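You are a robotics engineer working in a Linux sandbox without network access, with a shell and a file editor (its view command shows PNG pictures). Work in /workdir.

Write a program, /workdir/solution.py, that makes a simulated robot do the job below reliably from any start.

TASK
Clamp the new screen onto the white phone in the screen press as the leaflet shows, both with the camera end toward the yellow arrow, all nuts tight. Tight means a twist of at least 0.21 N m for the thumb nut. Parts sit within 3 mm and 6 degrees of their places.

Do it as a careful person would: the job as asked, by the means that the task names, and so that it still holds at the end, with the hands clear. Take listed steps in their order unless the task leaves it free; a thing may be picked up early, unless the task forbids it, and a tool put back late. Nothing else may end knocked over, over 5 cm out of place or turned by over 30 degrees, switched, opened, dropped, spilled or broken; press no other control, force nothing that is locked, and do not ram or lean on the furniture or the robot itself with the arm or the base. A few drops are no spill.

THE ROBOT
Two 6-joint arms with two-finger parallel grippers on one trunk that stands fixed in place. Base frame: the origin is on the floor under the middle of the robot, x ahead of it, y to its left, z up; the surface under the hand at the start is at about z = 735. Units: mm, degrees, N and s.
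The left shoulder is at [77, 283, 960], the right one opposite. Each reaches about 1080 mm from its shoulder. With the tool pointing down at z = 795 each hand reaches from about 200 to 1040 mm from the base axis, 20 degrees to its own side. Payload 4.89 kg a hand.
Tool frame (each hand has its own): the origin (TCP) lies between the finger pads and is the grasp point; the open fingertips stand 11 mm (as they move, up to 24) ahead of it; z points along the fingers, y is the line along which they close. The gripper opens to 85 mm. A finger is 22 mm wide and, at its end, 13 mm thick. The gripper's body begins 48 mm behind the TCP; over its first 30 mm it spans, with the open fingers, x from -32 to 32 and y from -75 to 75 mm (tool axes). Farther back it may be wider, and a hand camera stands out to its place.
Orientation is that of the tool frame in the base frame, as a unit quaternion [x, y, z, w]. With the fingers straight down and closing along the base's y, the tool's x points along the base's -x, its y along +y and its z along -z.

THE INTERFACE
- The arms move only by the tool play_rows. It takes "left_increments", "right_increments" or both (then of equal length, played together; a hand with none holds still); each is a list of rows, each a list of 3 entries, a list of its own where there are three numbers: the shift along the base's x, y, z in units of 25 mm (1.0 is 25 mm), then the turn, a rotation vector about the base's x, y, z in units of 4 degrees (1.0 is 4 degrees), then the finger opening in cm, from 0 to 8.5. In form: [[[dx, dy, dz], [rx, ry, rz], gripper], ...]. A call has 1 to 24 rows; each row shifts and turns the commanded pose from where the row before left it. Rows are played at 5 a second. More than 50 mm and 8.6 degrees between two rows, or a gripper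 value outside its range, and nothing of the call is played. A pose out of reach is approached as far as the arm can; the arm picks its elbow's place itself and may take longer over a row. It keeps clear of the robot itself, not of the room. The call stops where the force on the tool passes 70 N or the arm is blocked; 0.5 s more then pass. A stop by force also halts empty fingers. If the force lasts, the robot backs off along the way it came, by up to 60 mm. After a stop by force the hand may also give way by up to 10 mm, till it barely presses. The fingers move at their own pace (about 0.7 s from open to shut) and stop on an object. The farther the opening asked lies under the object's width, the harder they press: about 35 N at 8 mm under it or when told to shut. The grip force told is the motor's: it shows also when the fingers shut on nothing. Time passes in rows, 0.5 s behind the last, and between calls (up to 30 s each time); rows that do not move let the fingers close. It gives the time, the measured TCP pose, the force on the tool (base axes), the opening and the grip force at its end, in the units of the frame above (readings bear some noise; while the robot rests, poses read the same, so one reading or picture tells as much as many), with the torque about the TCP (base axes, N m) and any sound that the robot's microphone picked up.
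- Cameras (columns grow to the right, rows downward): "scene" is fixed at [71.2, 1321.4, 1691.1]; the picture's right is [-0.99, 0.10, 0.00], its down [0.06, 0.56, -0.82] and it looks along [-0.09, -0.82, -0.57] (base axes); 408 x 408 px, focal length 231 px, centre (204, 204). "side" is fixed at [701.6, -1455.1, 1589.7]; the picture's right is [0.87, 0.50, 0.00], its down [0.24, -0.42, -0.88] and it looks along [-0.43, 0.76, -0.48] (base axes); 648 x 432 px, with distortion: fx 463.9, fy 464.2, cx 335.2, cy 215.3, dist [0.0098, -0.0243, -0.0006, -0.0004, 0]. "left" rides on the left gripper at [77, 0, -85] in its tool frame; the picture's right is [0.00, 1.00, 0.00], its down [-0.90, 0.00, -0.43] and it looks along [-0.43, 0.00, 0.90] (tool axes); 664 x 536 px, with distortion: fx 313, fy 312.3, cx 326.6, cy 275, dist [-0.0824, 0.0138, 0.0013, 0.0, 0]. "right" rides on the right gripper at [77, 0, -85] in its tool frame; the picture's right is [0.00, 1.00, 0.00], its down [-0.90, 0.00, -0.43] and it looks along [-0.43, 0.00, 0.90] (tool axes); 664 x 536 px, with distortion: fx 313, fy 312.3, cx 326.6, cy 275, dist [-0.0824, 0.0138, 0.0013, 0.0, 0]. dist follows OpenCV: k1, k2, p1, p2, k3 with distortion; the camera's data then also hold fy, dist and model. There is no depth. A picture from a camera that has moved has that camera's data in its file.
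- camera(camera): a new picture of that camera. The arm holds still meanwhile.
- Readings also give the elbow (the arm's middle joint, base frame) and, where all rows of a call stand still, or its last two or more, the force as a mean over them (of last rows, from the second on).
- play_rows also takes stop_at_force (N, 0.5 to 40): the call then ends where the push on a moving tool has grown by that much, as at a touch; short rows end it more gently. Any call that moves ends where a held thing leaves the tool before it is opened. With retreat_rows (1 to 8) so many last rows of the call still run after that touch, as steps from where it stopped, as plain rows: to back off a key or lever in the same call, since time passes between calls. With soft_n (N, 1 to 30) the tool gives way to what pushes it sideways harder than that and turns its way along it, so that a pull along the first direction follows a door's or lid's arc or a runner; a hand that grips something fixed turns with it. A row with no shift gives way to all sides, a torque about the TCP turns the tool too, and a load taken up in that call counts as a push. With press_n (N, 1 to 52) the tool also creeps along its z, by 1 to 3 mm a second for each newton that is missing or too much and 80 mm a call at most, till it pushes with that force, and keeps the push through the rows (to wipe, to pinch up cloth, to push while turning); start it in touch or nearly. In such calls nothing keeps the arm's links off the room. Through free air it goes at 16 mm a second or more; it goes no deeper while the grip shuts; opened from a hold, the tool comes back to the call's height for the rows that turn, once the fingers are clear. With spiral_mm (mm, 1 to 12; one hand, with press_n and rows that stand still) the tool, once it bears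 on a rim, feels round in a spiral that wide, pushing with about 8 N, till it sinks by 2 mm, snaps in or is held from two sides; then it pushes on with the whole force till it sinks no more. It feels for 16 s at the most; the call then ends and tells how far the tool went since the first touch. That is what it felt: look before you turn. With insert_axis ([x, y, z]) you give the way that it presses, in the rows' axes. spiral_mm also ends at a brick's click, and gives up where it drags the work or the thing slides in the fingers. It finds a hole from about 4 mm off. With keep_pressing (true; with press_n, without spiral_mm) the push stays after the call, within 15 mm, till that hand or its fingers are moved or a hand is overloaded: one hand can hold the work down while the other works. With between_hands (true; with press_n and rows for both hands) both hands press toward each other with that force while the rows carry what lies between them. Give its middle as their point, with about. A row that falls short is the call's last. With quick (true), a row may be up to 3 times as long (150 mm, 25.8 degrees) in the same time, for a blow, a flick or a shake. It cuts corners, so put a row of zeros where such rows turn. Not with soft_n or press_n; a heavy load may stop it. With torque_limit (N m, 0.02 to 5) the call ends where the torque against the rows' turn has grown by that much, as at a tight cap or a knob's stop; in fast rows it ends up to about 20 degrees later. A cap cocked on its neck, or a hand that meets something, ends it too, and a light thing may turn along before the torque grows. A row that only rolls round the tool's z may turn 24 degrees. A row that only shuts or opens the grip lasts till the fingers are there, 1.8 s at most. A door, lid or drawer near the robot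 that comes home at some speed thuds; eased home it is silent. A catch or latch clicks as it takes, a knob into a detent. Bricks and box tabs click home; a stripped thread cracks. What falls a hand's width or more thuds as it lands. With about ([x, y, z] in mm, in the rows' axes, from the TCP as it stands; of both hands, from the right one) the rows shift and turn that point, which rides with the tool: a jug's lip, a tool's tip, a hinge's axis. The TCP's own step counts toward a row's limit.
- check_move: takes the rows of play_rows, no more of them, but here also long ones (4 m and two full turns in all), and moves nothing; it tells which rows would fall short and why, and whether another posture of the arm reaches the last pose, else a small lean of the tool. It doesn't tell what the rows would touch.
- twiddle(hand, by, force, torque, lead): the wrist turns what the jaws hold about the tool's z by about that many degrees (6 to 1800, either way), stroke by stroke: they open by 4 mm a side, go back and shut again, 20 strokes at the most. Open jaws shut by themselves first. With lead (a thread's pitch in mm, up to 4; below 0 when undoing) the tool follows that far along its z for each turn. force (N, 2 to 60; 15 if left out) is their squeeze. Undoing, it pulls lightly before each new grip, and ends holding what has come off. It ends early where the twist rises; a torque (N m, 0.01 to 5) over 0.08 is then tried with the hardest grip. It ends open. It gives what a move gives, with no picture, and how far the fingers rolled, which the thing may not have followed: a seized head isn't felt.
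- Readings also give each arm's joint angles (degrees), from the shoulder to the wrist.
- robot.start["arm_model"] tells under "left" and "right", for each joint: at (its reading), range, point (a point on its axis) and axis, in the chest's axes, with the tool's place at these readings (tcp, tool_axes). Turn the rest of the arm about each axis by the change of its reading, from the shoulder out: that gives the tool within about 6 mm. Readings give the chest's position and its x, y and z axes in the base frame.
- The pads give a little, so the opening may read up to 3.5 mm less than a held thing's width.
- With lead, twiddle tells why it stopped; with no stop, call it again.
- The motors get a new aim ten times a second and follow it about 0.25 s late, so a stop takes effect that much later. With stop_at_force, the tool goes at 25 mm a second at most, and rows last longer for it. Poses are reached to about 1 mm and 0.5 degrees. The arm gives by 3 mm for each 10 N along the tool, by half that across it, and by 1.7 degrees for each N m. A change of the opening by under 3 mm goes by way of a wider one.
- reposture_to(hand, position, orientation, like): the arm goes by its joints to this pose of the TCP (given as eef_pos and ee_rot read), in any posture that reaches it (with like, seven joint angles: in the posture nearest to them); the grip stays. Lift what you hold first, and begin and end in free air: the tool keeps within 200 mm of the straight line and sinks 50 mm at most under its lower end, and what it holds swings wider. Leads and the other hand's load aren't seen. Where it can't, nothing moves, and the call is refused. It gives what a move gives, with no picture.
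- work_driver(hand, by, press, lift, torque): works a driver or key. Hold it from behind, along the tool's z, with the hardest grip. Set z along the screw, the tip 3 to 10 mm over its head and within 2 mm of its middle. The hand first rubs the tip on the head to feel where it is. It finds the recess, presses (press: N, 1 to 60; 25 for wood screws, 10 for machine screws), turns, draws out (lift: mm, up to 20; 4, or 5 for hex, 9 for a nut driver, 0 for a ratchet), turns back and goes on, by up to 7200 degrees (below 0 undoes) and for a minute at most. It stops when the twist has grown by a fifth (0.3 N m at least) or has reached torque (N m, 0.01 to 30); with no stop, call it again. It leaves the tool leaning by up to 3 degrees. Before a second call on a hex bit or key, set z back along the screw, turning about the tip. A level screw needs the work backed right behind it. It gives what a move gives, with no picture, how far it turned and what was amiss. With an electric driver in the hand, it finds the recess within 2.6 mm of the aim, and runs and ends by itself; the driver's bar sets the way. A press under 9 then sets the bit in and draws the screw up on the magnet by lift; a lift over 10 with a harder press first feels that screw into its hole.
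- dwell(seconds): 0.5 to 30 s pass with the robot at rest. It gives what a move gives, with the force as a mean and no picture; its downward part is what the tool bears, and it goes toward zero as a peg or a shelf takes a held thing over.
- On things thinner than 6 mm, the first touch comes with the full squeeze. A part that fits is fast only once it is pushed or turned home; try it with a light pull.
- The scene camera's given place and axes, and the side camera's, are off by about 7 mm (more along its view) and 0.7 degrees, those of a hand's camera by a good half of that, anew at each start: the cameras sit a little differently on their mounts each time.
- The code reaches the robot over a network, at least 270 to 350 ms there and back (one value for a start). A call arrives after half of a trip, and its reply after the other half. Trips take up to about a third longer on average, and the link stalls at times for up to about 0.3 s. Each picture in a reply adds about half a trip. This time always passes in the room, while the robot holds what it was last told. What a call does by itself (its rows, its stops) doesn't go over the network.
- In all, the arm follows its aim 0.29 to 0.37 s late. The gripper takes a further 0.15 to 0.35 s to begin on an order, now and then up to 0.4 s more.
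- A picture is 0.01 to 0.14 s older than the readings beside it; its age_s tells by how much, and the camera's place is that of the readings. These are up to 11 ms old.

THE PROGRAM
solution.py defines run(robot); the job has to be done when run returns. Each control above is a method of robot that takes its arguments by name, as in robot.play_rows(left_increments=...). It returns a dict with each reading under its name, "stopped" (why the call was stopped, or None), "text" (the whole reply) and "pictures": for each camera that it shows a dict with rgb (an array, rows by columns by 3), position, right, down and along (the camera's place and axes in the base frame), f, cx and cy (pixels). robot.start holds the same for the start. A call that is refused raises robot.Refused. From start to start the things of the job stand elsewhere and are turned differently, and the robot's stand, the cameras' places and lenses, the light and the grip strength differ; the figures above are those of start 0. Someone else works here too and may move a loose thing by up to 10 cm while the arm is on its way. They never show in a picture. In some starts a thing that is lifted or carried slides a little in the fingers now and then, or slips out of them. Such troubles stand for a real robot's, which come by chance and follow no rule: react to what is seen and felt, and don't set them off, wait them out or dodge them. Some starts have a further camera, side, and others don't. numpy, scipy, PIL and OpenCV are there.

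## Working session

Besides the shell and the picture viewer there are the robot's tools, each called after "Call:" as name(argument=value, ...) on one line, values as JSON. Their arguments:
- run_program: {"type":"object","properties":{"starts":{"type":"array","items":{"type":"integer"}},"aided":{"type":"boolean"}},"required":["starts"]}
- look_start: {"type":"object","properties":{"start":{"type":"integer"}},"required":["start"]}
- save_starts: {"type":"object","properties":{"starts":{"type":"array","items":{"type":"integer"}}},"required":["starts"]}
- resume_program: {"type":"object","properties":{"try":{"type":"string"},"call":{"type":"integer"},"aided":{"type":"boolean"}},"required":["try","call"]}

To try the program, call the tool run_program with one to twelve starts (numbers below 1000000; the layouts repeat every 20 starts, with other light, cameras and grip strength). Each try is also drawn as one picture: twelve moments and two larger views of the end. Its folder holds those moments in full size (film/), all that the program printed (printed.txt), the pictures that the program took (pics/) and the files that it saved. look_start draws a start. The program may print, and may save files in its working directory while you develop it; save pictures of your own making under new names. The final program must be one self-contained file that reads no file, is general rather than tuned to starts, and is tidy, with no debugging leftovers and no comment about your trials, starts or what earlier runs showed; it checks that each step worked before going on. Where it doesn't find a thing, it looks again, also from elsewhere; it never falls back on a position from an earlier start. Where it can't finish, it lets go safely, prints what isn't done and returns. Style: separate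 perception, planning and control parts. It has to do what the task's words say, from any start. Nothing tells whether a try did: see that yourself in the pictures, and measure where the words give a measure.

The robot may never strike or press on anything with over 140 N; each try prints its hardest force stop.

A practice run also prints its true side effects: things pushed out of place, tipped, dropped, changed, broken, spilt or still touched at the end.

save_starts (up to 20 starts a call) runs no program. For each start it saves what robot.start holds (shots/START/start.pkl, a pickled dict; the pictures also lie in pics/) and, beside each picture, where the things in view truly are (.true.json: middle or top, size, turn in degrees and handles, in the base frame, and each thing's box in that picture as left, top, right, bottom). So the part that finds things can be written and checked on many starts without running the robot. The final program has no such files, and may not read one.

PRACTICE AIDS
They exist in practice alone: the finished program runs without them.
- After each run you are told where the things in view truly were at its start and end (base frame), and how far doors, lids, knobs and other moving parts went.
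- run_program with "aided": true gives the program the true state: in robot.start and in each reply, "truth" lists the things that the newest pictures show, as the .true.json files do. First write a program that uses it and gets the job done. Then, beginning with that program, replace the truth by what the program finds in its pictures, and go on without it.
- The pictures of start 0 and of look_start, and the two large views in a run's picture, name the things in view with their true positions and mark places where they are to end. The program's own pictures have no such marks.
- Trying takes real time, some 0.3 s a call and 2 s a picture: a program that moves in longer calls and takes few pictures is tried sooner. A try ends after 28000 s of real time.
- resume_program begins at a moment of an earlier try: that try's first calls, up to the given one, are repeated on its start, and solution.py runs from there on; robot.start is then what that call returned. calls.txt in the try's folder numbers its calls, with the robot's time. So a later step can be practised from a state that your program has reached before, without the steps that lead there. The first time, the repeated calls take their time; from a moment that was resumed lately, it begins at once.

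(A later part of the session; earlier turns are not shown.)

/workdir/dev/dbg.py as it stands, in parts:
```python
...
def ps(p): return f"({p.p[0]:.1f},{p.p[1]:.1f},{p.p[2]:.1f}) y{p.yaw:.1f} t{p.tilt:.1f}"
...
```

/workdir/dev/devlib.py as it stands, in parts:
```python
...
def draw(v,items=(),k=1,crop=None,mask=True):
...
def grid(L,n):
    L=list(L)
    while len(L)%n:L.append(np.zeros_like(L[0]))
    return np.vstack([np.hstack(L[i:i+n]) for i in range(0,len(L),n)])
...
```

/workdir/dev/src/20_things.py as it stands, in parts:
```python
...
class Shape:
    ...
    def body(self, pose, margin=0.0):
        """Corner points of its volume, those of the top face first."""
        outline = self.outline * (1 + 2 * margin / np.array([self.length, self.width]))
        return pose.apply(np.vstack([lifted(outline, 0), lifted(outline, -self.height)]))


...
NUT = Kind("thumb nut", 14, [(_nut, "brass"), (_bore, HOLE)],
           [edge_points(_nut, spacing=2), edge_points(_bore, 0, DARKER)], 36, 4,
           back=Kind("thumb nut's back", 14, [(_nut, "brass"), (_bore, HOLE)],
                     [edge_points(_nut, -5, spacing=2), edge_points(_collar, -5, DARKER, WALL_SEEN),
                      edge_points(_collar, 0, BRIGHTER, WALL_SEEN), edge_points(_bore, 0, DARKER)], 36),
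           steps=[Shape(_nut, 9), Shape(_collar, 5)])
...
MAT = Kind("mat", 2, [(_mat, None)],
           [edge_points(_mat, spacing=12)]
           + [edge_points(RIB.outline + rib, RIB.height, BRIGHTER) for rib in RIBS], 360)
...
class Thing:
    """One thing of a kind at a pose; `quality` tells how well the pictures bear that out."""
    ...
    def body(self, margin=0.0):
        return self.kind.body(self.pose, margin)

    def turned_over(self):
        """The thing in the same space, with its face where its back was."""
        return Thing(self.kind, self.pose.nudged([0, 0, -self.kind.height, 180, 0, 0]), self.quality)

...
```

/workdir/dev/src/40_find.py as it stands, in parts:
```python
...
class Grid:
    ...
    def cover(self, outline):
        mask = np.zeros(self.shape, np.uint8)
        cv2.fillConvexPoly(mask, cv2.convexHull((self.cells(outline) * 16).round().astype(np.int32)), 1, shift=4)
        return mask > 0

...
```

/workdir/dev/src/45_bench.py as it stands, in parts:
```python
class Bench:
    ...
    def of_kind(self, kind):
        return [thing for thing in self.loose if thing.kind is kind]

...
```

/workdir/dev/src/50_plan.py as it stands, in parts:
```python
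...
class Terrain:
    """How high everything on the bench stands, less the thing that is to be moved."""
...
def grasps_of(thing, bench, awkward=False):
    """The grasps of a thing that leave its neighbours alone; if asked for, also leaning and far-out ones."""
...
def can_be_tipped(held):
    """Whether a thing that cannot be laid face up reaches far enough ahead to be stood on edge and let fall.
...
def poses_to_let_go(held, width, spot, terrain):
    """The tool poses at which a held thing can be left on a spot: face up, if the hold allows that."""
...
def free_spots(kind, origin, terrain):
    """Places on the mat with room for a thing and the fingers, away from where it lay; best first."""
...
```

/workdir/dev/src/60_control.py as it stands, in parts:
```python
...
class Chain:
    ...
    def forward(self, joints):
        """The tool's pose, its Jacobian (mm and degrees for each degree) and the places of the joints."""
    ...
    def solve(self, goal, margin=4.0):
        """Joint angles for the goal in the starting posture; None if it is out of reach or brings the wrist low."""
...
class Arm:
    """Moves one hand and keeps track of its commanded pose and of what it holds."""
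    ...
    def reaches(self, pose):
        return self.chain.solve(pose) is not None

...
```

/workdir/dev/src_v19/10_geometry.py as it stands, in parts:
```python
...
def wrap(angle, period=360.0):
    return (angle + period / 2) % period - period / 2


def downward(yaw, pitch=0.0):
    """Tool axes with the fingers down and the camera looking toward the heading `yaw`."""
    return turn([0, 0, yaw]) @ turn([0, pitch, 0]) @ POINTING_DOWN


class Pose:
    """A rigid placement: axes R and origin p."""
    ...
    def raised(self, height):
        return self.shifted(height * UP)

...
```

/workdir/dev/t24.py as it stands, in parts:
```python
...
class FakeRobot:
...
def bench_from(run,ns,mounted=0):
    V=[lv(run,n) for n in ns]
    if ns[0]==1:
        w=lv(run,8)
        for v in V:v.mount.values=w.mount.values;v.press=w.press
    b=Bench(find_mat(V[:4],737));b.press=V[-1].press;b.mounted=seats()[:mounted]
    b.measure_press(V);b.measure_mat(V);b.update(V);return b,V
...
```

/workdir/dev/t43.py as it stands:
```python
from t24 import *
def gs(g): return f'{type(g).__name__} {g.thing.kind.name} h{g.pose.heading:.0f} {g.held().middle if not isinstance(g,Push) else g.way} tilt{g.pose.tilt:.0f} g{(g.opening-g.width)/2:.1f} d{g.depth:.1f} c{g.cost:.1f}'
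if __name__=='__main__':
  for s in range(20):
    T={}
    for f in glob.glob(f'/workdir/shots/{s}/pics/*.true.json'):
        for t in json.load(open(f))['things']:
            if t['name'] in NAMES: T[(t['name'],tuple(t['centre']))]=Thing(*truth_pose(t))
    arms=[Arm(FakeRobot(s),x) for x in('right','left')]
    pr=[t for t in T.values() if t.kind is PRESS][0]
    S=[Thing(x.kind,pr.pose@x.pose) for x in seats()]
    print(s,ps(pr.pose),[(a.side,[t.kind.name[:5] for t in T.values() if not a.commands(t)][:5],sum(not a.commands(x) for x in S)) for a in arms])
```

Call:
run_program(starts=[2,16,7,13], aided=true)

```text
start 2: the program ran to its end; ended at 981 s after 513 calls; force stops 0; side effects: none; picture: runs/025_start2/film.png
truly, at the start (base frame, mm): screen press base middle [316.0, -23.0, 774.0], turned -88.0 degrees; red rubber bed middle [458.0, 182.0, 747.0], turned 89.0 degrees; white phone body middle [583.0, 167.0, 740.0], turned -2.0 degrees; new screen middle [506.0, 12.0, 745.0], turned -93.0 degrees; yellow rubber pad middle [469.0, -71.0, 747.0], turned 158.0 degrees; pressure plate middle [466.0, -205.0, 748.0], turned -88.0 degrees; cross bar middle [415.0, 225.0, 741.0], turned 177.0 degrees; cross bar middle [294.0, 194.0, 741.0], turned 81.0 degrees; rubber buffer middle [294.0, 122.0, 743.0], turned -117.0 degrees; rubber buffer middle [274.0, 77.0, 743.0], turned -141.0 degrees; rubber buffer middle [340.0, -201.0, 743.0], turned -159.0 degrees; rubber buffer middle [359.0, 129.0, 743.0], turned -150.0 degrees; thumb nut middle [283.0, -150.0, 744.0], turned -135.0 degrees; thumb nut middle [558.0, -72.0, 744.0], turned -131.0 degrees; thumb nut middle [225.0, -143.0, 744.0], turned -32.0 degrees; thumb nut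 middle [285.0, -204.0, 744.0], turned -138.0 degrees
truly, at the end (base frame, mm): screen press base middle [316.0, -23.0, 774.0], turned -88.0 degrees; red rubber bed middle [316.0, -23.0, 753.0], turned 92.0 degrees; white phone body middle [317.0, -23.0, 759.0], turned -88.0 degrees; new screen middle [317.0, -23.0, 763.0], turned -88.0 degrees; yellow rubber pad middle [316.0, -23.0, 766.0], turned -88.0 degrees; pressure plate middle [317.0, -23.0, 774.0], turned 92.0 degrees; cross bar middle [281.0, -25.0, 783.0], turned -178.0 degrees; cross bar middle [353.0, -22.0, 783.0], turned 2.0 degrees; rubber buffer middle [279.0, 22.0, 793.0], turned -128.0 degrees; rubber buffer middle [352.0, 24.0, 793.0], turned -156.0 degrees; rubber buffer middle [354.0, -67.0, 793.0], turned -155.0 degrees; rubber buffer middle [283.0, -70.0, 793.0], turned 179.0 degrees; thumb nut middle [402.0, -95.0, 748.0], turned 4.0 degrees; thumb nut middle [558.0, -72.0, 744.0], turned -131.0 degrees; thumb nut middle [225.0, -143.0, 744.0], turned -32.0 degrees; thumb nut middle [303.0, -104.0, 750.0], turned 43.0 degrees
Setback with the pressure plate: the hand met something on its way down to the pressure plate
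Setback with the pressure plate: the fingers did not get down beside the pressure plate
Setback with the pressure plate: the pressure plate slipped out of the fingers
Stopped: the left arm fell short of its goal. Not done: fit the thumb nut, fit the thumb nut, fit the thumb nut, fit the thumb nut, tighten the nuts.

start 16: the program ran to its end; ended at 2322 s after 844 calls; force stops 0; side effects: none; picture: runs/025_start16/film.png
truly, at the start (base frame, mm): screen press base middle [370.0, -36.0, 774.0], turned -85.0 degrees; red rubber bed middle [543.0, 122.0, 747.0], turned -91.0 degrees; white phone body middle [568.0, -25.0, 748.0], turned 59.0 degrees; new screen middle [549.0, -56.0, 745.0], turned -95.0 degrees; yellow rubber pad middle [555.0, -140.0, 747.0], turned -90.0 degrees; pressure plate middle [570.0, -249.0, 749.0], turned -71.0 degrees; cross bar middle [413.0, 197.0, 741.0], turned -52.0 degrees; cross bar middle [308.0, 177.0, 741.0], turned 22.0 degrees; rubber buffer middle [507.0, 64.0, 743.0], turned 130.0 degrees; rubber buffer middle [321.0, 92.0, 743.0], turned -140.0 degrees; rubber buffer middle [427.0, 110.0, 743.0], turned -35.0 degrees; rubber buffer middle [600.0, 184.0, 743.0], turned 72.0 degrees; thumb nut middle [345.0, -152.0, 744.0], turned -105.0 degrees; thumb nut middle [392.0, -206.0, 744.0], turned 154.0 degrees; thumb nut middle [284.0, -179.0, 744.0], turned -88.0 degrees; thumb nut middle [339.0, -226.0, 744.0], turned -4.0 degrees
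truly, at the end (base frame, mm): screen press base middle [370.0, -37.0, 774.0], turned -86.0 degrees; red rubber bed middle [370.0, -37.0, 753.0], turned -86.0 degrees; white phone body middle [370.0, -36.0, 757.0], turned -85.0 degrees; new screen middle [370.0, -36.0, 761.0], turned -86.0 degrees; yellow rubber pad middle [369.0, -37.0, 765.0], turned -86.0 degrees; pressure plate middle [370.0, -36.0, 772.0], turned -86.0 degrees; cross bar middle [406.0, -33.0, 781.0], turned 4.0 degrees; cross bar middle [334.0, -40.0, 781.0], turned 4.0 degrees; rubber buffer middle [408.0, -80.0, 791.0], turned -163.0 degrees; rubber buffer middle [402.0, 11.0, 791.0], turned -137.0 degrees; rubber buffer middle [338.0, -85.0, 791.0], turned -46.0 degrees; rubber buffer middle [330.0, 6.0, 791.0], turned 62.0 degrees; thumb nut middle [402.0, 12.0, 804.0], turned 32.0 degrees; thumb nut middle [409.0, -80.0, 804.0], turned -40.0 degrees; thumb nut middle [330.0, 7.0, 804.0], turned 93.0 degrees; thumb nut middle [337.0, -85.0, 804.0], turned -33.0 degrees
Setback with the thumb nut: the fingers did not get down beside the thumb nut
The screen is clamped onto the phone and all four nuts are tight.

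start 7: the program ran to its end; ended at 1680 s after 705 calls; force stops 0; side effects: none; picture: runs/025_start7/film.png
truly, at the start (base frame, mm): screen press base middle [377.0, 0.0, 774.0], turned -90.0 degrees; red rubber bed middle [555.0, 180.0, 747.0], turned -90.0 degrees; white phone body middle [555.0, 90.0, 747.0], turned -90.0 degrees; new screen middle [555.0, 0.0, 745.0], turned -90.0 degrees; yellow rubber pad middle [542.0, -50.0, 748.0], turned 143.0 degrees; pressure plate middle [530.0, -170.0, 749.0], turned -82.0 degrees; cross bar middle [383.0, 216.0, 741.0], turned -84.0 degrees; cross bar middle [343.0, 133.0, 741.0], turned -119.0 degrees; rubber buffer middle [395.0, -191.0, 743.0], turned 5.0 degrees; rubber buffer middle [432.0, 154.0, 743.0], turned 140.0 degrees; rubber buffer middle [488.0, 242.0, 743.0], turned -69.0 degrees; thumb nut middle [298.0, -221.0, 744.0], turned 166.0 degrees; thumb nut middle [416.0, -141.0, 744.0], turned -137.0 degrees; thumb nut middle [344.0, -151.0, 744.0], turned 8.0 degrees; thumb nut middle [634.0, -91.0, 744.0], turned -100.0 degrees; leaflet middle [789.0, -22.0, 868.0], turned -85.0 degrees
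truly, at the end (base frame, mm): screen press base middle [377.0, 0.0, 774.0], turned -90.0 degrees; red rubber bed middle [377.0, 0.0, 753.0], turned -90.0 degrees; white phone body middle [377.0, 0.0, 759.0], turned -90.0 degrees; new screen middle [377.0, 0.0, 763.0], turned -90.0 degrees; yellow rubber pad middle [377.0, 0.0, 766.0], turned -90.0 degrees; pressure plate middle [377.0, 0.0, 774.0], turned -90.0 degrees; cross bar middle [341.0, 0.0, 783.0], turned 179.0 degrees; cross bar middle [413.0, -1.0, 783.0], turned 179.0 degrees; rubber buffer middle [340.0, -46.0, 793.0], turned 6.0 degrees; rubber buffer middle [413.0, 47.0, 793.0], turned 126.0 degrees; rubber buffer middle [413.0, -46.0, 793.0], turned -53.0 degrees; thumb nut middle [413.0, -46.0, 807.0], turned 23.0 degrees; thumb nut middle [420.0, -89.0, 750.0], turned 155.0 degrees; thumb nut middle [413.0, 46.0, 807.0], turned 111.0 degrees; thumb nut middle [341.0, -46.0, 807.0], turned 121.0 degrees; brown mailer right front ear middle [322.0, -772.0, 738.0], turned to -0.0 degrees (shut 90.0, open 0.0)
truly, parts that move: brown mailer left inner wall turns from 90 (shut) to 0 (open) degrees: -0 at the start, -0 to -0 on the way, -0 at the end; brown mailer right front ear turns from 90 (shut) to 0 (open) degrees: -0 at the start, -0 to -0 on the way, -0 at the end
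Setback with the buffer: the fingers did not close on the buffer
Setback with the thumb nut: the left arm fell short of its goal
Setback with the thumb nut: the left arm fell short of its goal
Setback with the thumb nut: the left arm fell short of its goal
Setback with the thumb nut: the left arm fell short of its goal
Setback with the thumb nut: the left arm fell short of its goal
Setback with the thumb nut: the left arm fell short of its goal
Setback with the thumb nut: the left arm fell short of its goal
Setback with the thumb nut: the left arm fell short of its goal
Stopped: no success with the thumb nut in 8 attempts. Not done: fit the thumb nut, tighten the nuts.

start 13: the program ran to its end; ended at 2309 s after 814 calls; force stops 0; side effects: none; picture: runs/025_start13/film.png
truly, at the start (base frame, mm): screen press base middle [390.0, -41.0, 774.0], turned -91.0 degrees; red rubber bed middle [502.0, 155.0, 744.0], turned -60.0 degrees; white phone body middle [555.0, 40.0, 747.0], turned -90.0 degrees; new screen middle [555.0, -50.0, 745.0], turned -90.0 degrees; yellow rubber pad middle [574.0, -120.0, 746.0], turned 87.0 degrees; pressure plate middle [572.0, -243.0, 749.0], turned 63.0 degrees; cross bar middle [375.0, 165.0, 741.0], turned -90.0 degrees; cross bar middle [354.0, 96.0, 741.0], turned -86.0 degrees; rubber buffer middle [257.0, 72.0, 742.0], turned 145.0 degrees; rubber buffer middle [292.0, 156.0, 743.0], turned 172.0 degrees; rubber buffer middle [304.0, -194.0, 743.0], turned 6.0 degrees; rubber buffer middle [443.0, 63.0, 743.0], turned 17.0 degrees; thumb nut middle [316.0, -146.0, 744.0], turned 15.0 degrees; thumb nut middle [372.0, -231.0, 744.0], turned -38.0 degrees; thumb nut middle [428.0, -153.0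, 744.0], turned -17.0 degrees; thumb nut middle [446.0, -206.0, 744.0], turned -102.0 degrees
truly, at the end (base frame, mm): screen press base middle [390.0, -42.0, 774.0], turned -91.0 degrees; red rubber bed middle [389.0, -42.0, 753.0], turned -91.0 degrees; white phone body middle [390.0, -41.0, 757.0], turned -91.0 degrees; new screen middle [390.0, -41.0, 761.0], turned -91.0 degrees; yellow rubber pad middle [390.0, -42.0, 765.0], turned 89.0 degrees; pressure plate middle [389.0, -41.0, 772.0], turned 89.0 degrees; cross bar middle [354.0, -40.0, 781.0], turned -2.0 degrees; cross bar middle [426.0, -42.0, 781.0], turned -1.0 degrees; rubber buffer middle [355.0, 5.0, 791.0], turned 137.0 degrees; rubber buffer middle [424.0, -88.0, 791.0], turned -161.0 degrees; rubber buffer middle [352.0, -87.0, 792.0], turned 20.0 degrees; rubber buffer middle [426.0, 3.0, 791.0], turned 16.0 degrees; thumb nut middle [427.0, 4.0, 804.0], turned -145.0 degrees; thumb nut middle [424.0, -88.0, 804.0], turned -137.0 degrees; thumb nut middle [352.0, -87.0, 805.0], turned 53.0 degrees; thumb nut middle [355.0, 5.0, 804.0], turned 130.0 degrees
The screen is clamped onto the phone and all four nuts are tight.
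```

```bash
cd /workdir/runs; for s in 2 7; do echo "=== $s"; awk '/PRETEND|tipped/{f=1} f' 025_start$s/log.txt | grep -v "^      \|glance\|hover\|aim pic\|pushed\|touch10" | cut -c1-215 | sed 's/\[.head pan.*//' | head -75; done
```

```text
=== 2
=== 7
  [tipped] #451 t=883.2 (463.2,-148.0,857.5) y-171.7 t70.2 F[ 0.3 -0.7  0.1] w=50.9 g=0.0  ['hardest press of base, trunk or arm so far: 68 N', 'stops so far: 1']
PRETEND (378.8,-160.0,757.6) y85.1 t79.7 pic 85 ([366.0, -162.0, 744.0], 0, [737.0, 751.0])
  survey left pic92 press (376.8,0.5,750.8) y-0.0 t0.0 mount [ 0.32 -4.03 -2.14 -0.12 -0.2  -0.32] unexpl 0
   TRUTH nuts [] | down []
AFTER PRETEND ([366.0, -162.0, 744.0], 0, [737.0, 751.0])
  survey left pic99 press (376.8,0.6,750.8) y-0.0 t0.0 mount [ 0.32 -4.03 -2.14 -0.12 -0.2  -0.32] unexpl 0
   TRUTH nuts [] | down []
  Grasp thumb nut (364.4,-86.6,736.8) y13.6 t0.8 q0.75 h86 [ 9.44  1.9  25.2 ] tilt30 open38 depth12.2 cost7.1
    settle n=0 [ 0.29  0.26 -0.93]
  [down dz=[ 0.82 -0.13  0.36]] #502 t=970.5 (366.0,-91.5,762.6) y-94.6 t30.3 F[-0.8 -0.7  0.7] w=38.9 g=0.1  ['hardest press of base, trunk or arm so far: 68 N', 'stops so far: 1']
  [picked] #504 t=974.1 (366.1,-91.5,773.4) y-94.3 t29.8 F[-1.1 -0.8 -0.4] w=27.1 g=35.8  ['hardest press of base, trunk or arm so far: 68 N', 'stops so far: 1']
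  [  touch4 left 6.4] #509 t=989.9 (443.7,-131.7,757.7) y-162.1 t69.5 F[ 0.7 -0.5 -1.7] w=27.1 g=35.0 stopped in row 3 (left hand): the force on the tool changed  ['hardest press of base, trunk or arm so far: 68 N',
  set aside (418.2,-140.0,757.0) y-75.1 t80.5
  [tipped] #512 t=997.1 (497.3,-112.8,859.7) y-161.9 t70.0 F[-0.3  0.5  0.1] w=51.1 g=0.0  ['hardest press of base, trunk or arm so far: 68 N', 'stops so far: 1']
PRETEND (418.2,-140.0,757.0) y-75.1 t80.5 pic 100 ([423.0, -138.0, 750.0], 90, [732.0, 768.0])
  Push thumb nut (416.3,-140.2,750.0) y-162.1 t90.0 q0.60 h-72 [26.64  8.62 -0.  ] tilt0 open0 depth7.0 cost3.8
  [down dz=[ 0.41 -0.3  -0.49]] #524 t=1020.1 (398.8,-145.4,781.6) y108.0 t0.5 F[ 0.6 -0.8 -0.5] w=0.0 g=31.0  ['hardest press of base, trunk or arm so far: 68 N', 'stops so far: 1']
    off #525 [ 0.15 -0.37  3.55] F[1.4 1.1 6.1]
  [shoved] #528 t=1028.8 (423.5,-137.4,859.2) y108.0 t0.6 F[ 0.1  0.5 -0.6] w=85.4 g=0.0  ['hardest press of base, trunk or arm so far: 68 N', 'stops so far: 1']
  survey left pic107 press (376.9,0.6,750.8) y-0.0 t0.0 mount [ 0.32 -4.03 -2.14 -0.12 -0.2  -0.32] unexpl 0
   TRUTH nuts [((442.0, -132.0, 744.0), 180)] | down [([441.0, -132.0, 744.0], 1, True)]
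AFTER PRETEND ([442.0, -132.0, 744.0], 180, [737.0, 751.0])
== fit_nut thumb nut #549 t=1060.6
  Grasp thumb nut (366.3,-161.6,750.8) y5.1 t0.2 q1.00 h-67 [ 0.    0.   10.45] tilt0 open38 depth13.5 cost0.4
  [down dz=[-0.32  0.05  0.33]] #559 t=1086.3 (366.5,-161.9,760.9) y113.3 t0.3 F[-1.   0.5  0.2] w=38.5 g=0.1  ['hardest press of base, trunk or arm so far: 68 N', 'stops so far: 1']
  [picked] #561 t=1089.9 (366.0,-161.7,771.6) y113.3 t0.3 F[ 0.   0.2 -0.4] w=27.5 g=35.9  ['hardest press of base, trunk or arm so far: 68 N', 'stops so far: 1']
    settle n=6 [ 0.27 -0.07  0.09]
  [twiddle 1541 0.08 T[0.03, 0.0, -0.01]] #572 t=1172.3 (413.2,46.4,824.8) y-5.0 t0.6 F[ 0.  -0.2 -0.2] w=40.8 g=0.0  ['hardest press of base, trunk or arm so far: 68 N', 'stops so far: 1', 'fingers rolled: 1050.0',
  [twiddle 491 0.08 T[-0.02, -0.01, 0.03]] #573 t=1213.2 (413.2,46.5,823.8) y44.2 t0.8 F[1.2 0.3 0.2] w=38.6 g=0.1  ['hardest press of base, trunk or arm so far: 68 N', 'stops so far: 1', 'fingers rolled: 491.0', 's
  seat pic110 q0.97 (0.2,-0.2,1.2) y-12.8 t0.2
== fit_nut thumb nut #575 t=1215.2
  Grasp thumb nut (633.3,-90.4,750.8) y-9.7 t1.7 q1.00 h-46 [ 0.    0.   10.45] tilt0 open38 depth13.5 cost0.4
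  [down dz=[ 0.61 -0.21 -0.47]] #584 t=1234.0 (632.7,-90.1,761.7) y134.5 t0.6 F[ 0.3  0.  -0.6] w=38.6 g=0.0  ['hardest press of base, trunk or arm so far: 68 N', 'stops so far: 1']
  [picked] #586 t=1237.8 (633.8,-89.5,771.3) y134.0 t0.4 F[-0.1 -0.7 -1. ] w=27.7 g=35.8  ['hardest press of base, trunk or arm so far: 68 N', 'stops so far: 1']
    settle n=5 [ 0.25 -0.22 -0.25]
  [twiddle 1541 0.08 T[0.01, 0.03, 0.0]] #596 t=1317.9 (340.9,-45.2,826.9) y-10.9 t0.7 F[ 1.  -0.6 -0.1] w=38.7 g=0.1  ['hardest press of base, trunk or arm so far: 68 N', 'stops so far: 1', 'fingers rolled: 1020.0'
  [twiddle 521 0.08 T[0.01, -0.02, -0.04]] #597 t=1358.7 (341.4,-45.7,825.0) y8.3 t0.7 F[-0.4 -0.7 -0.2] w=38.7 g=0.0  ['hardest press of base, trunk or arm so far: 68 N', 'stops so far: 1', 'fingers rolled: 521.0',
  seat pic113 q0.97 (-0.0,-0.1,0.1) y29.7 t0.2
== fit_nut thumb nut #599 t=1360.8
  Grasp thumb nut (297.4,-220.3,750.8) y4.2 t0.5 q1.00 h4 [ 0.    0.   10.45] tilt0 open38 depth13.5 cost0.4
  [down dz=[-0.03 -0.15  0.13]] #608 t=1380.5 (297.4,-220.4,761.1) y-175.6 t0.2 F[-0.9 -0.1  0.5] w=38.7 g=0.0  ['hardest press of base, trunk or arm so far: 68 N', 'stops so far: 1']
  [picked] #610 t=1385.0 (297.1,-220.0,771.0) y-175.6 t0.2 F[ 0.3 -0.2  0. ] w=25.6 g=41.1  ['hardest press of base, trunk or arm so far: 68 N', 'stops so far: 1']
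    settle n=6 [-0.16 -0.25  0.13]
  [twiddle 1541 0.08 T[0.01, 0.03, 0.0]] #621 t=1466.6 (412.9,-46.0,827.2) y-13.9 t0.7 F[ 0.5 -0.7 -0.4] w=39.2 g=0.1  ['hardest press of base, trunk or arm so far: 68 N', 'stops so far: 1', 'fingers rolled: 1060.0'
  [twiddle 481 0.08 T[0.0, -0.03, -0.01]] #622 t=1507.2 (412.9,-46.2,825.9) y45.7 t1.3 F[ 0.5 -0.4 -0.5] w=39.2 g=0.0  ['hardest press of base, trunk or arm so far: 68 N', 'stops so far: 1', 'fingers rolled: 481.0',
  seat pic116 q1.00 (0.2,-0.3,-0.1) y4.8 t0.1
== fit_nut thumb nut #624 t=1509.2
    off #641 [0.21 1.7  3.22] F[0.  0.2 0.1]
  survey left pic126 press (376.6,0.6,750.8) y-0.1 t0.0 mount [ 0.32 -4.03 -2.14 -0.12 -0.2  -0.32] unexpl 0
   TRUTH nuts [((442.0, -132.0, 744.0), 180)] | down [([441.0, -132.0, 744.0], 0, True)]
  Grasp thumb nut (442.0,-131.9,736.8) y-2.5 t0.1 q0.75 h-110 [ 8.36 -1.9  25.82] tilt30 open38 depth12.2 cost7.7
  [down dz=[-0.6   0.34  0.49]] #667 t=1602.8 (445.8,-128.1,763.2) y69.4 t29.7 F[ 0.  -0.3 -0.2] w=38.8 g=0.1  ['hardest press of base, trunk or arm so far: 68 N', 'stops so far: 1']
  [picked] #669 t=1606.7 (445.6,-128.0,772.8) y69.4 t29.7 F[-0.3  0.2 -0.2] w=26.1 g=33.5  ['hardest press of base, trunk or arm so far: 68 N', 'stops so far: 1']
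  [  touch4 left 7.0] #674 t=1620.9 (410.4,-108.8,758.3) y63.1 t69.9 F[1.  3.1 5.9] w=26.1 g=33.7 stopped in row 2 (left hand): the force on the tool changed  ['hardest press of base, trunk or arm so far: 68 N', 'st
!! SETBACK #678 pic127 q[0.36, 0.18, 0.18, 0.26] the left arm fell short of its goal
  [TAKE STOCK] #678 t=1628.6 (389.9,-149.8,774.3) y63.1 t70.1 F[-0.2 -0.5 -0.4] w=51.4 g=0.1  ['hardest press of base, trunk or arm so far: 68 N', 'stops so far: 1']
!! SETBACK #681 pic127 q[0.36, 0.18, 0.18, 0.26] the left arm fell short of its goal
  [TAKE STOCK] #681 t=1633.1 (389.9,-149.8,774.3) y63.1 t70.1 F[0. 1. 0.] w=51.4 g=0.2  ['hardest press of base, trunk or arm so far: 68 N', 'stops so far: 1']
!! SETBACK #684 pic127 q[0.36, 0.18, 0.18, 0.26] the left arm fell short of its goal
  [TAKE STOCK] #684 t=1637.6 (389.9,-149.8,774.3) y63.1 t70.1 F[ 0.6 -0.1  0.2] w=51.4 g=0.0  ['hardest press of base, trunk or arm so far: 68 N', 'stops so far: 1']
!! SETBACK #687 pic127 q[0.36, 0.18, 0.18, 0.26] the left arm fell short of its goal
  [TAKE STOCK] #687 t=1642.0 (389.9,-149.8,774.3) y63.1 t70.1 F[-0.2  0.2 -0.9] w=51.4 g=0.1  ['hardest press of base, trunk or arm so far: 68 N', 'stops so far: 1']
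!! SETBACK #690 pic127 q[0.36, 0.18, 0.18, 0.26] the left arm fell short of its goal
  [TAKE STOCK] #690 t=1646.3 (389.9,-149.8,774.3) y63.1 t70.1 F[ 0.8 -1.2 -0.5] w=51.4 g=0.1  ['hardest press of base, trunk or arm so far: 68 N', 'stops so far: 1']
!! SETBACK #693 pic127 q[0.36, 0.18, 0.18, 0.26] the left arm fell short of its goal
  [TAKE STOCK] #693 t=1650.8 (389.9,-149.8,774.3) y63.1 t70.1 F[-0.3  1.1 -0.5] w=51.4 g=0.0  ['hardest press of base, trunk or arm so far: 68 N', 'stops so far: 1']
!! SETBACK #696 pic127 q[0.36, 0.18, 0.18, 0.26] the left arm fell short of its goal
  [TAKE STOCK] #696 t=1655.2 (389.9,-149.8,774.3) y63.1 t70.1 F[0. 0. 0.] w=51.4 g=0.0  ['hardest press of base, trunk or arm so far: 68 N', 'stops so far: 1']
!! SETBACK #699 pic127 q[0.36, 0.18, 0.18, 0.26] the left arm fell short of its goal
!! SETBACK #699 pic127 q[0.36, 0.18, 0.18, 0.26] no success with the thumb nut in 8 attempts
!! SETBACK #702 pic127 q[0.36, 0.18, 0.18, 0.26] the left arm fell short of its goal
END 705 127 1679.3
```

```bash
cd /workdir/runs; for s in 16 13; do echo "=== $s"; grep -E "PRETEND|TRUTH|SETBACK|GAVE|Push|tilt30|silh" 025_start$s/log.txt | grep -v hover | cut -c1-200; grep twiddle 025_start$s/log.txt | grep " 0.3 T" | grep -o "rolled: [0-9.]*" | tr '\n' ' '; done
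```

```text
=== 16
  silhouette cross bar (61.4,228.0,1.8) y-148.4 t24.4 down=False q0.27 -> (413.7,197.2,744.2) y-142.0 t1.4 down=False q0.94
   TRUTH nuts [] | down []
   TRUTH nuts [] | down []
  Grasp thumb nut (338.3,-225.8,736.6) y13.9 t0.6 q0.75 h158 [ 7.5   1.18 26.32] tilt30 open38 depth12.2 cost6.0
PRETEND (422.3,-146.4,788.5) y-130.9 t80.4 pic 55 ([424.0, -120.0, 744.0], 0, [737.0, 751.0])
   TRUTH nuts [] | down []
AFTER PRETEND ([424.0, -120.0, 744.0], 0, [737.0, 751.0])
   TRUTH nuts [] | down []
  Grasp thumb nut (392.0,-205.8,736.6) y-8.6 t0.7 q0.75 h-9 [10.63 -0.   24.51] tilt30 open38 depth12.2 cost6.0
PRETEND (426.4,-131.4,765.5) y134.2 t80.5 pic 70 ([441.0, -146.0, 744.0], 180, [737.0, 751.0])
   TRUTH nuts [((441.0, -146.0, 744.0), 180)] | down [([441.0, -146.0, 744.0], 1, True)]
AFTER PRETEND ([441.0, -146.0, 744.0], 180, [737.0, 751.0])
   TRUTH nuts [((441.0, -146.0, 744.0), 180)] | down [([441.0, -146.0, 744.0], 1, True)]
  Grasp thumb nut (284.2,-179.0,736.6) y1.9 t0.4 q0.75 h146 [ 7.5   1.18 26.32] tilt30 open38 depth12.2 cost6.0
PRETEND (362.0,-158.5,755.1) y-85.9 t80.4 pic 85 ([367.0, -158.0, 750.0], 90, [732.0, 768.0])
  Push thumb nut (360.1,-156.9,750.0) y171.3 t90.0 q0.60 h81 [27.68 -4.23 -0.  ] tilt0 open0 depth7.0 cost3.8
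   TRUTH nuts [] | down [([386.0, -164.0, 744.0], 1, True), ([441.0, -146.0, 744.0], 1, True)]
AFTER PRETEND None
!! SETBACK #494 pic96 q[0.34, 0.3, 0.28, 0.32] the fingers did not get down beside the thumb nut
   TRUTH nuts [] | down [([387.0, -164.0, 744.0], 1, True), ([441.0, -146.0, 744.0], 1, True)]
  Grasp thumb nut (441.3,-146.2,736.6) y-9.0 t0.0 q0.75 h63 [ 9.44  1.9  25.2 ] tilt30 open38 depth12.2 cost6.0
  silhouette thumb nut (59.6,-103.3,0.5) y-151.9 t87.7 down=False q0.57 -> (437.3,-134.4,751.0) y-147.4 t87.7 down=False q0.60
   TRUTH nuts [] | down [([387.0, -164.0, 744.0], 1, True), ([440.0, -141.0, 751.0], 88, False)]
  Push thumb nut (437.3,-134.4,751.0) y-147.4 t87.7 q0.60 h27 [ 12.53 -25.04  -0.  ] tilt0 open0 depth5.5 cost3.8
   TRUTH nuts [] | down [([386.0, -164.0, 744.0], 1, True)]
  Grasp thumb nut (386.9,-164.0,736.6) y-2.8 t0.0 q0.75 h69 [ 9.44  1.9  25.2 ] tilt30 open38 depth12.2 cost6.0
  silhouette thumb nut (40.1,-139.9,1.0) y91.1 t85.8 down=False q0.58 -> (420.1,-172.9,751.6) y95.4 t85.8 down=False q0.60
   TRUTH nuts [((427.0, -172.0, 750.0), 90)] | down [([427.0, -172.0, 751.0], 86, False)]
  Push thumb nut (420.1,-172.9,751.6) y95.4 t85.8 q0.60 h10 [27.54  5.04 -0.  ] tilt0 open0 depth7.0 cost3.8
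   TRUTH nuts [] | down []
  GAVE 2.62
  GAVE 1.91
  GAVE 2.65
  GAVE 2.40
  GAVE 0.24
  GAVE 0.60
  GAVE -0.02
  GAVE -0.29
rolled: 710.0 rolled: 619.0 rolled: 691.0 rolled: 741.0 rolled: 0.0 rolled: 8.0 rolled: 19.0 rolled: 7.0 === 13
   TRUTH nuts [] | down []
   TRUTH nuts [] | down []
  Grasp thumb nut (371.8,-230.0,736.7) y14.6 t0.4 q0.75 h87 [ 9.44  1.9  25.2 ] tilt30 open38 depth12.2 cost6.0
PRETEND (404.9,-249.4,765.0) y-75.4 t80.1 pic 54 ([392.0, -251.0, 744.0], 0, [737.0, 751.0])
   TRUTH nuts [] | down []
AFTER PRETEND ([392.0, -251.0, 744.0], 0, [737.0, 751.0])
   TRUTH nuts [] | down []
  Grasp thumb nut (445.5,-205.6,736.7) y-12.0 t0.4 q0.75 h-12 [10.63  0.   24.51] tilt30 open38 depth12.2 cost6.0
PRETEND (521.8,-125.6,759.4) y-134.2 t80.4 pic 69 ([538.0, -103.0, 744.0], 180, [737.0, 751.0])
   TRUTH nuts [((538.0, -103.0, 744.0), 180)] | down [([538.0, -103.0, 744.0], 1, True)]
AFTER PRETEND ([538.0, -103.0, 744.0], 180, [737.0, 751.0])
   TRUTH nuts [((538.0, -103.0, 744.0), 180)] | down [([538.0, -103.0, 744.0], 1, True)]
  Grasp thumb nut (391.7,-250.7,736.7) y-5.7 t0.2 q0.75 h-42 [10.3  -1.18 24.7 ] tilt30 open38 depth12.2 cost6.0
PRETEND (455.7,-165.0,790.7) y49.5 t80.1 pic 84 ([450.0, -162.0, 749.0], 52, [731.0, 767.0])
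  silhouette thumb nut (66.2,-122.7,2.3) y120.7 t45.0 down=False q0.47 -> None
   TRUTH nuts [((450.0, -162.0, 749.0), 52), ((538.0, -103.0, 744.0), 180)] | down [([538.0, -103.0, 744.0], 1, True)]
AFTER PRETEND ([450.0, -162.0, 749.0], 52, [731.0, 767.0])
  Grasp thumb nut (538.6,-103.0,736.7) y1.7 t0.0 q0.75 h38 [10.3   1.18 24.7 ] tilt30 open38 depth12.2 cost6.0
  silhouette thumb nut (86.4,-66.1,-0.0) y-70.4 t88.0 down=False q0.58 -> (474.2,-109.8,750.6) y-71.9 t88.0 down=False q0.60
   TRUTH nuts [((480.0, -113.0, 750.0), 90)] | down [([480.0, -114.0, 750.0], 88, False)]
  Push thumb nut (474.2,-109.8,750.6) y-71.9 t88.0 q0.60 h-36 [ 22.77 -16.3   -0.  ] tilt0 open0 depth7.0 cost3.8
   TRUTH nuts [] | down []
  GAVE 2.38
  GAVE 1.84
  GAVE 2.83
  GAVE 2.62
  GAVE 0.21
  GAVE 0.98
  GAVE -0.23
  GAVE 0.03
  GAVE -0.08
  GAVE 1.38
  GAVE -0.36
  GAVE -0.31
  GAVE 0.11
  GAVE 0.25
  GAVE 0.25
  GAVE 0.15
rolled: 769.0 rolled: 624.0 rolled: 686.0 rolled: 789.0 rolled: 8.0 rolled: 1.0 rolled: 1.0 rolled: 8.0 rolled: 0.0 rolled: 1.0 rolled: 1.0 rolled: 20.0 rolled: 0.0 rolled: 1.0 rolled: 0.0 rolled: 9.0 
```

```bash
cd /workdir/runs; grep -n -m3 "hardest press" 025_start7/log.txt | cut -c1-260; n=$(grep -n -m1 "hardest press" 025_start7/log.txt | cut -d: -f1); sed -n "$((n-10)),$((n+1))p" 025_start7/log.txt | cut -c1-200; echo; tail -32 025_start2/log.txt | cut -c1-220| sed 's/\[.head pan.*//'; grep -l "hardest press" */log.txt
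```

```text
157:  [down dz=[-0.14  0.    0.11]] #439 t=852.9 (350.1,-148.7,763.3) y26.4 t30.1 F[ 0.5  0.6 -0.6] w=38.1 g=0.1  ['hardest press of base, trunk or arm so far: 68 N', 'stops so far: 1']
158:  [picked] #441 t=856.4 (350.0,-148.8,773.7) y25.9 t30.0 F[ 0.4 -0.2 -0.8] w=25.8 g=33.6  ['hardest press of base, trunk or arm so far: 68 N', 'stops so far: 1']
160:  [  touch4 left 7.8] #448 t=876.2 (405.6,-155.8,759.1) y-172.0 t70.3 F[0.  0.8 5.9] w=25.8 g=33.6 stopped in row 2 (left hand): the force on the tool changed  ['hardest press of base, trunk or arm so far: 68 N', 'stops so far: 1']
  [down dz=[ 0.33  0.14 -0.4 ]] #400 t=773.2 (412.6,-139.7,763.5) y169.3 t30.1 F[-0.2 -0.3  0. ] w=38.2 g=0.1  
  [picked] #402 t=777.0 (413.5,-140.2,773.1) y169.5 t29.9 F[-0.1  0.6 -0.4] w=27.7 g=36.7  
    off #406 [ 1.55 -1.24 11.89] F[ 0.3 -0.1  0. ]
!! SETBACK #408 pic77 q[0.98, 0.99, 0.99, 0.93] the left arm was stopped: stopped in row 3 (left hand): the arm was blocked (hand on something outside); the commanded pose is now the measured one
    check_move: left hand would fall short: row 1 (row 1: joint 3 at its end (1 is at the shoulder); short by 57.0 mm and 0.0 
  survey left pic84 press (376.7,0.6,750.8) y-0.0 t0.0 mount [ 0.32 -4.03 -2.14 -0.12 -0.2  -0.32] unexpl 0
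      thumb  (343.8,-150.5,750.8) y-9.7 t0.7 q1.00; thumb  (364.2,-86.5,750.8) y13.5 t0.8 q1.00; thumb  (297.5,-220.1,750.8) y4.2 t0.5 q0.99; thumb  (632.7,-90.8,750.8) y-9.4 t0.7 q0.97
   TRUTH nuts [] | down []
  hover pic85 thumb nut (343.8,-150.7,736.8) y-9.7 t0.7 h-154 tilt30 Grasp c6.0
  Grasp thumb nut (343.8,-150.7,736.8) y-9.7 t0.7 q0.75 h-154 [ 7.5  -1.18 26.32] tilt30 open38 depth12.2 cost6.0
  [down dz=[-0.14  0.    0.11]] #439 t=852.9 (350.1,-148.7,763.3) y26.4 t30.1 F[ 0.5  0.6 -0.6] w=38.1 g=0.1  ['hardest press of base, trunk or arm so far: 68 N', 'stops so far: 1']
  [picked] #441 t=856.4 (350.0,-148.8,773.7) y25.9 t30.0 F[ 0.4 -0.2 -0.8] w=25.8 g=33.6  ['hardest press of base, trunk or arm so far: 68 N', 'stops so far: 1']

== fit_part buffer #404 t=763.6
  hover pic74 buffer (294.2,121.3,749.2) y0.1 t0.4 h-45 tilt0 Grasp c0.4
    glance pic74 n=5
  Grasp buffer (294.1,121.6,749.2) y0.1 t0.4 q0.96 h-45 [ 0.    0.   12.84] tilt0 open31 depth11.5 cost0.4
  [down dz=[ 0.76 -0.47  0.67]] #415 t=782.1 (293.2,121.8,761.4) y135.1 t0.1 F[-0.6 -0.8  0.6] w=31.0 g=0.1  
  [picked] #417 t=786.2 (294.4,122.0,771.6) y135.1 t0.1 F[0.6 0.2 0.2] w=17.9 g=16.0  
  aim pic75 held [-1.19 -0.15 12.21] d[ 0.21 -0.43 -0.05][ 0.1   0.43 -0.  ] q[1.0, 0.95] dpress [ 0.16  0.22 -0.  ]
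  [  touch10 left 1.5] #423 t=797.1 (278.4,23.0,810.5) y122.1 t0.2 F[-0.3 -1.   0.8] w=17.9 g=15.6 stopped in row 15 (left hand): the force on the tool changed 
  [pushed [ 0.06  0.25 -1.  ]] #423 t=797.1 (278.4,23.0,810.5) y122.1 t0.2 F[-0.3 -1.   0.8] w=17.9 g=15.6 stopped in row 15 (left hand): the force on the tool changed 
  seat pic76 q1.00 (0.0,0.0,0.0) y-0.0 t0.0
  survey left pic83 press (316.4,-23.5,751.2) y1.8 t0.0 mount [-2.47  1.43  7.83  0.08  0.13 -0.17] unexpl 0
      thumb  (285.0,-204.7,751.2) y-11.6 t0.3 q1.00; thumb  (224.9,-143.8,751.2) y-13.0 t0.2 q0.98; thumb  (557.8,-72.4,751.2) y-4.9 t0.5 q0.97; thumb  (282.9,-149.8,751.2) y-8.5 t0.5 q0.97
   TRUTH nuts [] | down []
  hover pic84 thumb nut (285.1,-204.7,737.2) y-11.6 t0.3 h-120 tilt30 Grasp c6.0
  Grasp thumb nut (285.1,-204.7,737.2) y-11.6 t0.3 q0.75 h-120 [ 8.36 -1.9  25.82] tilt30 open38 depth12.2 cost6.0
  [down dz=[0.49 0.16 0.04]] #457 t=861.9 (289.8,-200.4,763.5) y60.9 t30.1 F[-0.2 -0.5 -1.2] w=38.5 g=0.0  
  [picked] #459 t=865.3 (289.8,-200.4,773.2) y60.3 t30.1 F[-0.2 -0.4  0.2] w=25.5 g=20.1  
    check_move: left hand would fall short: row 4, 5 (row 4: the arm would meet the other arm; short by 13.0 mm and 15.0 degre
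!! SETBACK #462 pic83 q[0.98, 1.0, 0.97, 0.97] the thumb nut slipped out of the fingers
  silhouette thumb nut (-11.6,-85.8,0.1) y-140.9 t87.0 down=True q0.62 -> (307.3,-109.4,751.3) y-139.2 t87.0 down=True q0.60
  survey left pic90 press (316.3,-23.3,751.2) y1.8 t0.0 mount [-2.47  1.43  7.83  0.08  0.13 -0.17] unexpl 0
      thumb  (282.6,-149.7,751.2) y-8.5 t0.5 q1.00; thumb  (224.6,-143.7,751.2) y-13.1 t0.2 q0.99; thumb  (557.4,-72.3,751.2) y-4.9 t0.5 q0.98; thumb  (307.3,-109.4,751.3) y-139.2 t87.0 q0.60
   TRUTH nuts [((303.0, -104.0, 750.0), 90)] | down [([303.0, -104.0, 752.0], 87, True)]
  hover pic91 thumb nut (282.7,-149.8,737.2) y-8.5 t0.5 h100 tilt30 Grasp c6.0
  Grasp thumb nut (282.7,-149.8,737.2) y-8.5 t0.5 q0.75 h100 [ 8.36  1.9  25.82] tilt30 open38 depth12.2 cost6.0
  [down dz=[ 0.66  0.13 -0.4 ]] #490 t=924.5 (285.4,-155.8,763.8) y-80.3 t30.1 F[ 0.9  0.  -0.3] w=38.6 g=0.0  
  [picked] #492 t=928.2 (285.3,-154.9,774.1) y-80.4 t29.6 F[ 0.  -0.1 -0.1] w=27.4 g=21.1  
  [  touch4 left 28.0] #500 t=948.5 (390.7,-128.3,795.8) y71.2 t67.8 F[-3.8  6.8 10.4] w=27.4 g=20.5 stopped in row 1 (left hand): the force on the tool changed  
!! SETBACK #504 pic90 q[0.32, 0.17, 0.35, 0.34] the left arm fell short of its goal
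!! SETBACK #507 pic90 q[0.32, 0.17, 0.35, 0.34] the left arm fell short of its goal
!! SETBACK #510 pic90 q[0.32, 0.17, 0.35, 0.34] the left arm fell short of its goal
END 513 90 980.8
025_start7/log.txt
```

```bash
cd /workdir/runs; sed -n '670,682p' 025_start7/calls.txt | cut -c1-400; ls 025_start7 025_start7/film | head -40 | tr '\n' ' '; grep -A12 "== fit_part pressure" 025_start2/log.txt | cut -c1-200 | sed 's/\[.head pan.*//'; grep -B7 -A1 "SETBACK.*pressure" 025_start2/log.txt | grep -v "^      " | cut -c1-200 | sed 's/\[.head pan.*//' | tail -22
```

```text
670 1607.6 s check_move
671 1612.2 s play_rows
672 1617.4 s play_rows
673 1619.6 s play_rows
674 1620.9 s play_rows
675 1622.9 s play_rows
676 1625.4 s play_rows
677 1627.0 s play_rows
678 1628.6 s play_rows
679 1629.8 s play_rows
680 1631.4 s play_rows
681 1633.1 s play_rows
682 1634.3 s play_rows
025_start7: calls.txt film film.png log.txt pics printed.txt solution.py v001.pkl v002.pkl v003.pkl v004.pkl v005.pkl v006.pkl v007.pkl v008.pkl v009.pkl v010.pkl v011.pkl v012.pkl v013.pkl v014.pkl v015.pkl v016.pkl v017.pkl v018.pkl v019.pkl v020.pkl v021.pkl v022.pkl v023.pkl v024.pkl v025.pkl v026.pkl v027.pkl v028.pkl v029.pkl v030.pkl v031.pkl v032.pkl == fit_part pressure plate #157 t=305.4
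  hover pic29 pressure plate (466.2,-206.3,752.1) y1.8 t11.4 h2 tilt11 Grasp c8.4
    glance pic29 n=11
  Grasp pressure plate (466.1,-206.4,752.0) y1.8 t11.4 q1.00 h2 [12.    0.   13.12] tilt11 open70 depth6.3 cost8.4
  [  touch5 left 14.6] #165 t=320.9 (478.6,-211.4,791.6) y-178.3 t11.3 F[0.7 0.1 0.1] w=69.7 g=0.1 stopped in row 3 (left hand): the force on the tool changed  
!! SETBACK #165 pic29 q[0.75, 0.9, 0.96, 1.0] the hand met something on its way down to the pressure plate
  [TAKE STOCK] #165 t=320.9 (478.6,-211.4,791.6) y-178.3 t11.3 F[0.7 0.1 0.1] w=69.7 g=0.1 stopped in row 3 (left hand): the force on the tool changed  
  survey left pic36 press (316.3,-23.3,751.2) y1.8 t0.0 mount [-2.47  1.43  7.83  0.08  0.13 -0.17] unexpl 0
      thumb  (282.8,-149.6,751.2) y-8.4 t0.5 q1.00; pressu (435.0,-201.8,751.1) y178.5 t4.5 q1.00; thumb  (284.9,-204.4,751.2) y-11.4 t0.3 q0.99; cross  (294.0,193.0,745.2) y170.9 t0.1 q0.99; thumb  (
   TRUTH nuts [] | down []
  hover pic37 pressure plate (435.0,-201.8,751.1) y178.5 t4.5 h-1 tilt4 Grasp c3.7
    glance pic37 n=11
  Grasp pressure plate (435.0,-201.9,751.0) y178.4 t4.4 q1.00 h-2 [0.   0.   9.96] tilt4 open70 depth9.5 cost3.5
  Grasp pressure plate (466.1,-206.4,752.0) y1.8 t11.4 q1.00 h2 [12.    0.   13.12] tilt11 open70 depth6.3 cost8.4
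  [  touch5 left 14.6] #165 t=320.9 (478.6,-211.4,791.6) y-178.3 t11.3 F[0.7 0.1 0.1] w=69.7 g=0.1 stopped in row 3 (left hand): the force on the tool changed  
!! SETBACK #165 pic29 q[0.75, 0.9, 0.96, 1.0] the hand met something on its way down to the pressure plate
  [TAKE STOCK] #165 t=320.9 (478.6,-211.4,791.6) y-178.3 t11.3 F[0.7 0.1 0.1] w=69.7 g=0.1 stopped in row 3 (left hand): the force on the tool changed  
  survey left pic36 press (316.3,-23.3,751.2) y1.8 t0.0 mount [-2.47  1.43  7.83  0.08  0.13 -0.17] unexpl 0
   TRUTH nuts [] | down []
  hover pic37 pressure plate (435.0,-201.8,751.1) y178.5 t4.5 h-1 tilt4 Grasp c3.7
    glance pic37 n=11
  Grasp pressure plate (435.0,-201.9,751.0) y178.4 t4.4 q1.00 h-2 [0.   0.   9.96] tilt4 open70 depth9.5 cost3.5
  [  touch4 left 14.1] #197 t=376.9 (433.4,-202.1,775.1) y178.0 t4.3 F[ 0.   0.  -0.5] w=70.0 g=0.0 stopped in row 4 (left hand): the force on the tool changed  
!! SETBACK #197 pic37 q[1.0, 0.97, 1.0, 0.98] the fingers did not get down beside the pressure plate
  [TAKE STOCK] #197 t=376.9 (433.4,-202.1,775.1) y178.0 t4.3 F[ 0.   0.  -0.5] w=70.0 g=0.0 stopped in row 4 (left hand): the force on the tool changed  
--
    glance pic46 n=11
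  hover pic47 pressure plate (436.5,-141.0,750.5) y178.6 t8.7 h-1 tilt9 Grasp c8.4
    glance pic47 n=11
  Grasp pressure plate (436.8,-141.3,750.5) y178.6 t8.7 q1.00 h-1 [ 0.    0.   12.86] tilt9 open70 depth6.6 cost8.4
    settle n=0 [ 0.14 -0.17  1.02]
  [down dz=[ 0.55 -0.27  0.67]] #243 t=481.7 (436.2,-139.7,762.6) y178.8 t8.9 F[-0.1  0.9  0. ] w=69.9 g=0.1  
  [picked] #245 t=485.2 (436.1,-139.7,773.9) y178.3 t8.4 F[ 0.5  0.8 -1.8] w=58.0 g=19.4  
!! SETBACK #247 pic47 q[1.0, 1.0, 1.0, 0.96] the pressure plate slipped out of the fingers
  [TAKE STOCK] #247 t=488.9 (314.8,-23.2,855.8) y-178.2 t0.2 F[ 0.2  0.  -0.5] w=49.1 g=0.1 stopped in row 9 (left hand): the held thing left the tool; the commanded pose is now the measured one 
```

```bash
cd /workdir/dev; cat > t65.py <<'EOF'
from t48 import *
b,V=bench_from('025_start7',range(70,77),11);side='left'
arm=Arm(FakeRobot(7),side);arm.aim=Pose(downward(-10.5,-30),(413.5,-140.2,773))
t=min(b.of_kind(NUT),key=lambda t:np.linalg.norm(t.pose.p[:2]-[416,-141]));b.loose.remove(t);t=Thing(NUT,t.turned_over().pose,.75);b.loose.append(t)
g=[p for p in grasps_of(t,b,True) if can_be_tipped(p.held()) and abs(wrap(p.pose.heading+10.5))<10][0]
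held=g.held();b.loose.remove(t);T=Terrain(b);S=free_spots(NUT,t.pose,T);n=0
for k,spot in enumerate(S):
    for p in poses_to_let_go(held,g.width,spot,T):
        j=arm.chain.solve(p)
        if j is not None and arm.reaches(p.raised(85)) and n<3:
            n+=1;print(k,p.p,round(p.heading),j,'\n',arm.chain.forward(j)[2][3:].round().tolist())
print(ps(b.mat))
im=np.dstack([b.clutter*255]*3).astype(np.uint8);im[b.grid.cover(MAT.body(b.mat))]=(200,100,0)
a=draw(lv('025_start7',72),mask=False);c=cv2.imread('/workdir/shots/7/pics/000_scene.png');c=cv2.resize(c,(536,536))
cv2.imwrite('/tmp/a.png',np.hstack([cv2.resize(im[::-1],(455,536)),a,c]))
v=lv('025_start7',77);print(ps(v.tool))
EOF
python t65.py; grep -n "survey\|hover" /workdir/runs/025_start7/log.txt | sed -n '/pic7[0-9]/p' | cut -c1-120
```

```text
6 [ 395.66 -108.56  755.31] -45 [45.18 82.35  0.   20.02 32.48 89.83  0.05] 
 [[352.0, 116.0, 1016.0], [622.0, -155.0, 932.0], [532.0, -245.0, 932.0], [490.0, -203.0, 804.0]]
9 [ 485.1  -105.56  755.32] -135 [ 58.46  59.62   0.    76.59 104.   156.08 -55.41] 
 [[246.0, 104.0, 1175.0], [388.0, -127.0, 892.0], [280.0, -194.0, 892.0], [390.0, -200.0, 804.0]]
9 [ 487.16 -103.51  755.31] 45 [20.5  55.01  0.   82.77 89.09 31.23 36.94] 
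 [[384.0, 292.0, 1204.0], [630.0, 199.0, 913.0], [586.0, 80.0, 913.0], [581.0, -9.0, 804.0]]
(451.6,0.5,736.8) yaw -0.0 tilt 0.0
(370.8,-32.8,904.6) yaw -99.9 tilt 20.0
142:  survey left pic77 press (376.8,0.5,750.8) y-0.1 t0.0 mount [ 0.32 -4.03 -2.14 -0.12 -0.2  -0.32] unexpl 0
145:  hover pic78 thumb nut (416.1,-140.7,736.8) y-10.8 t0.8 h-11 tilt30 Grasp c6.0
```

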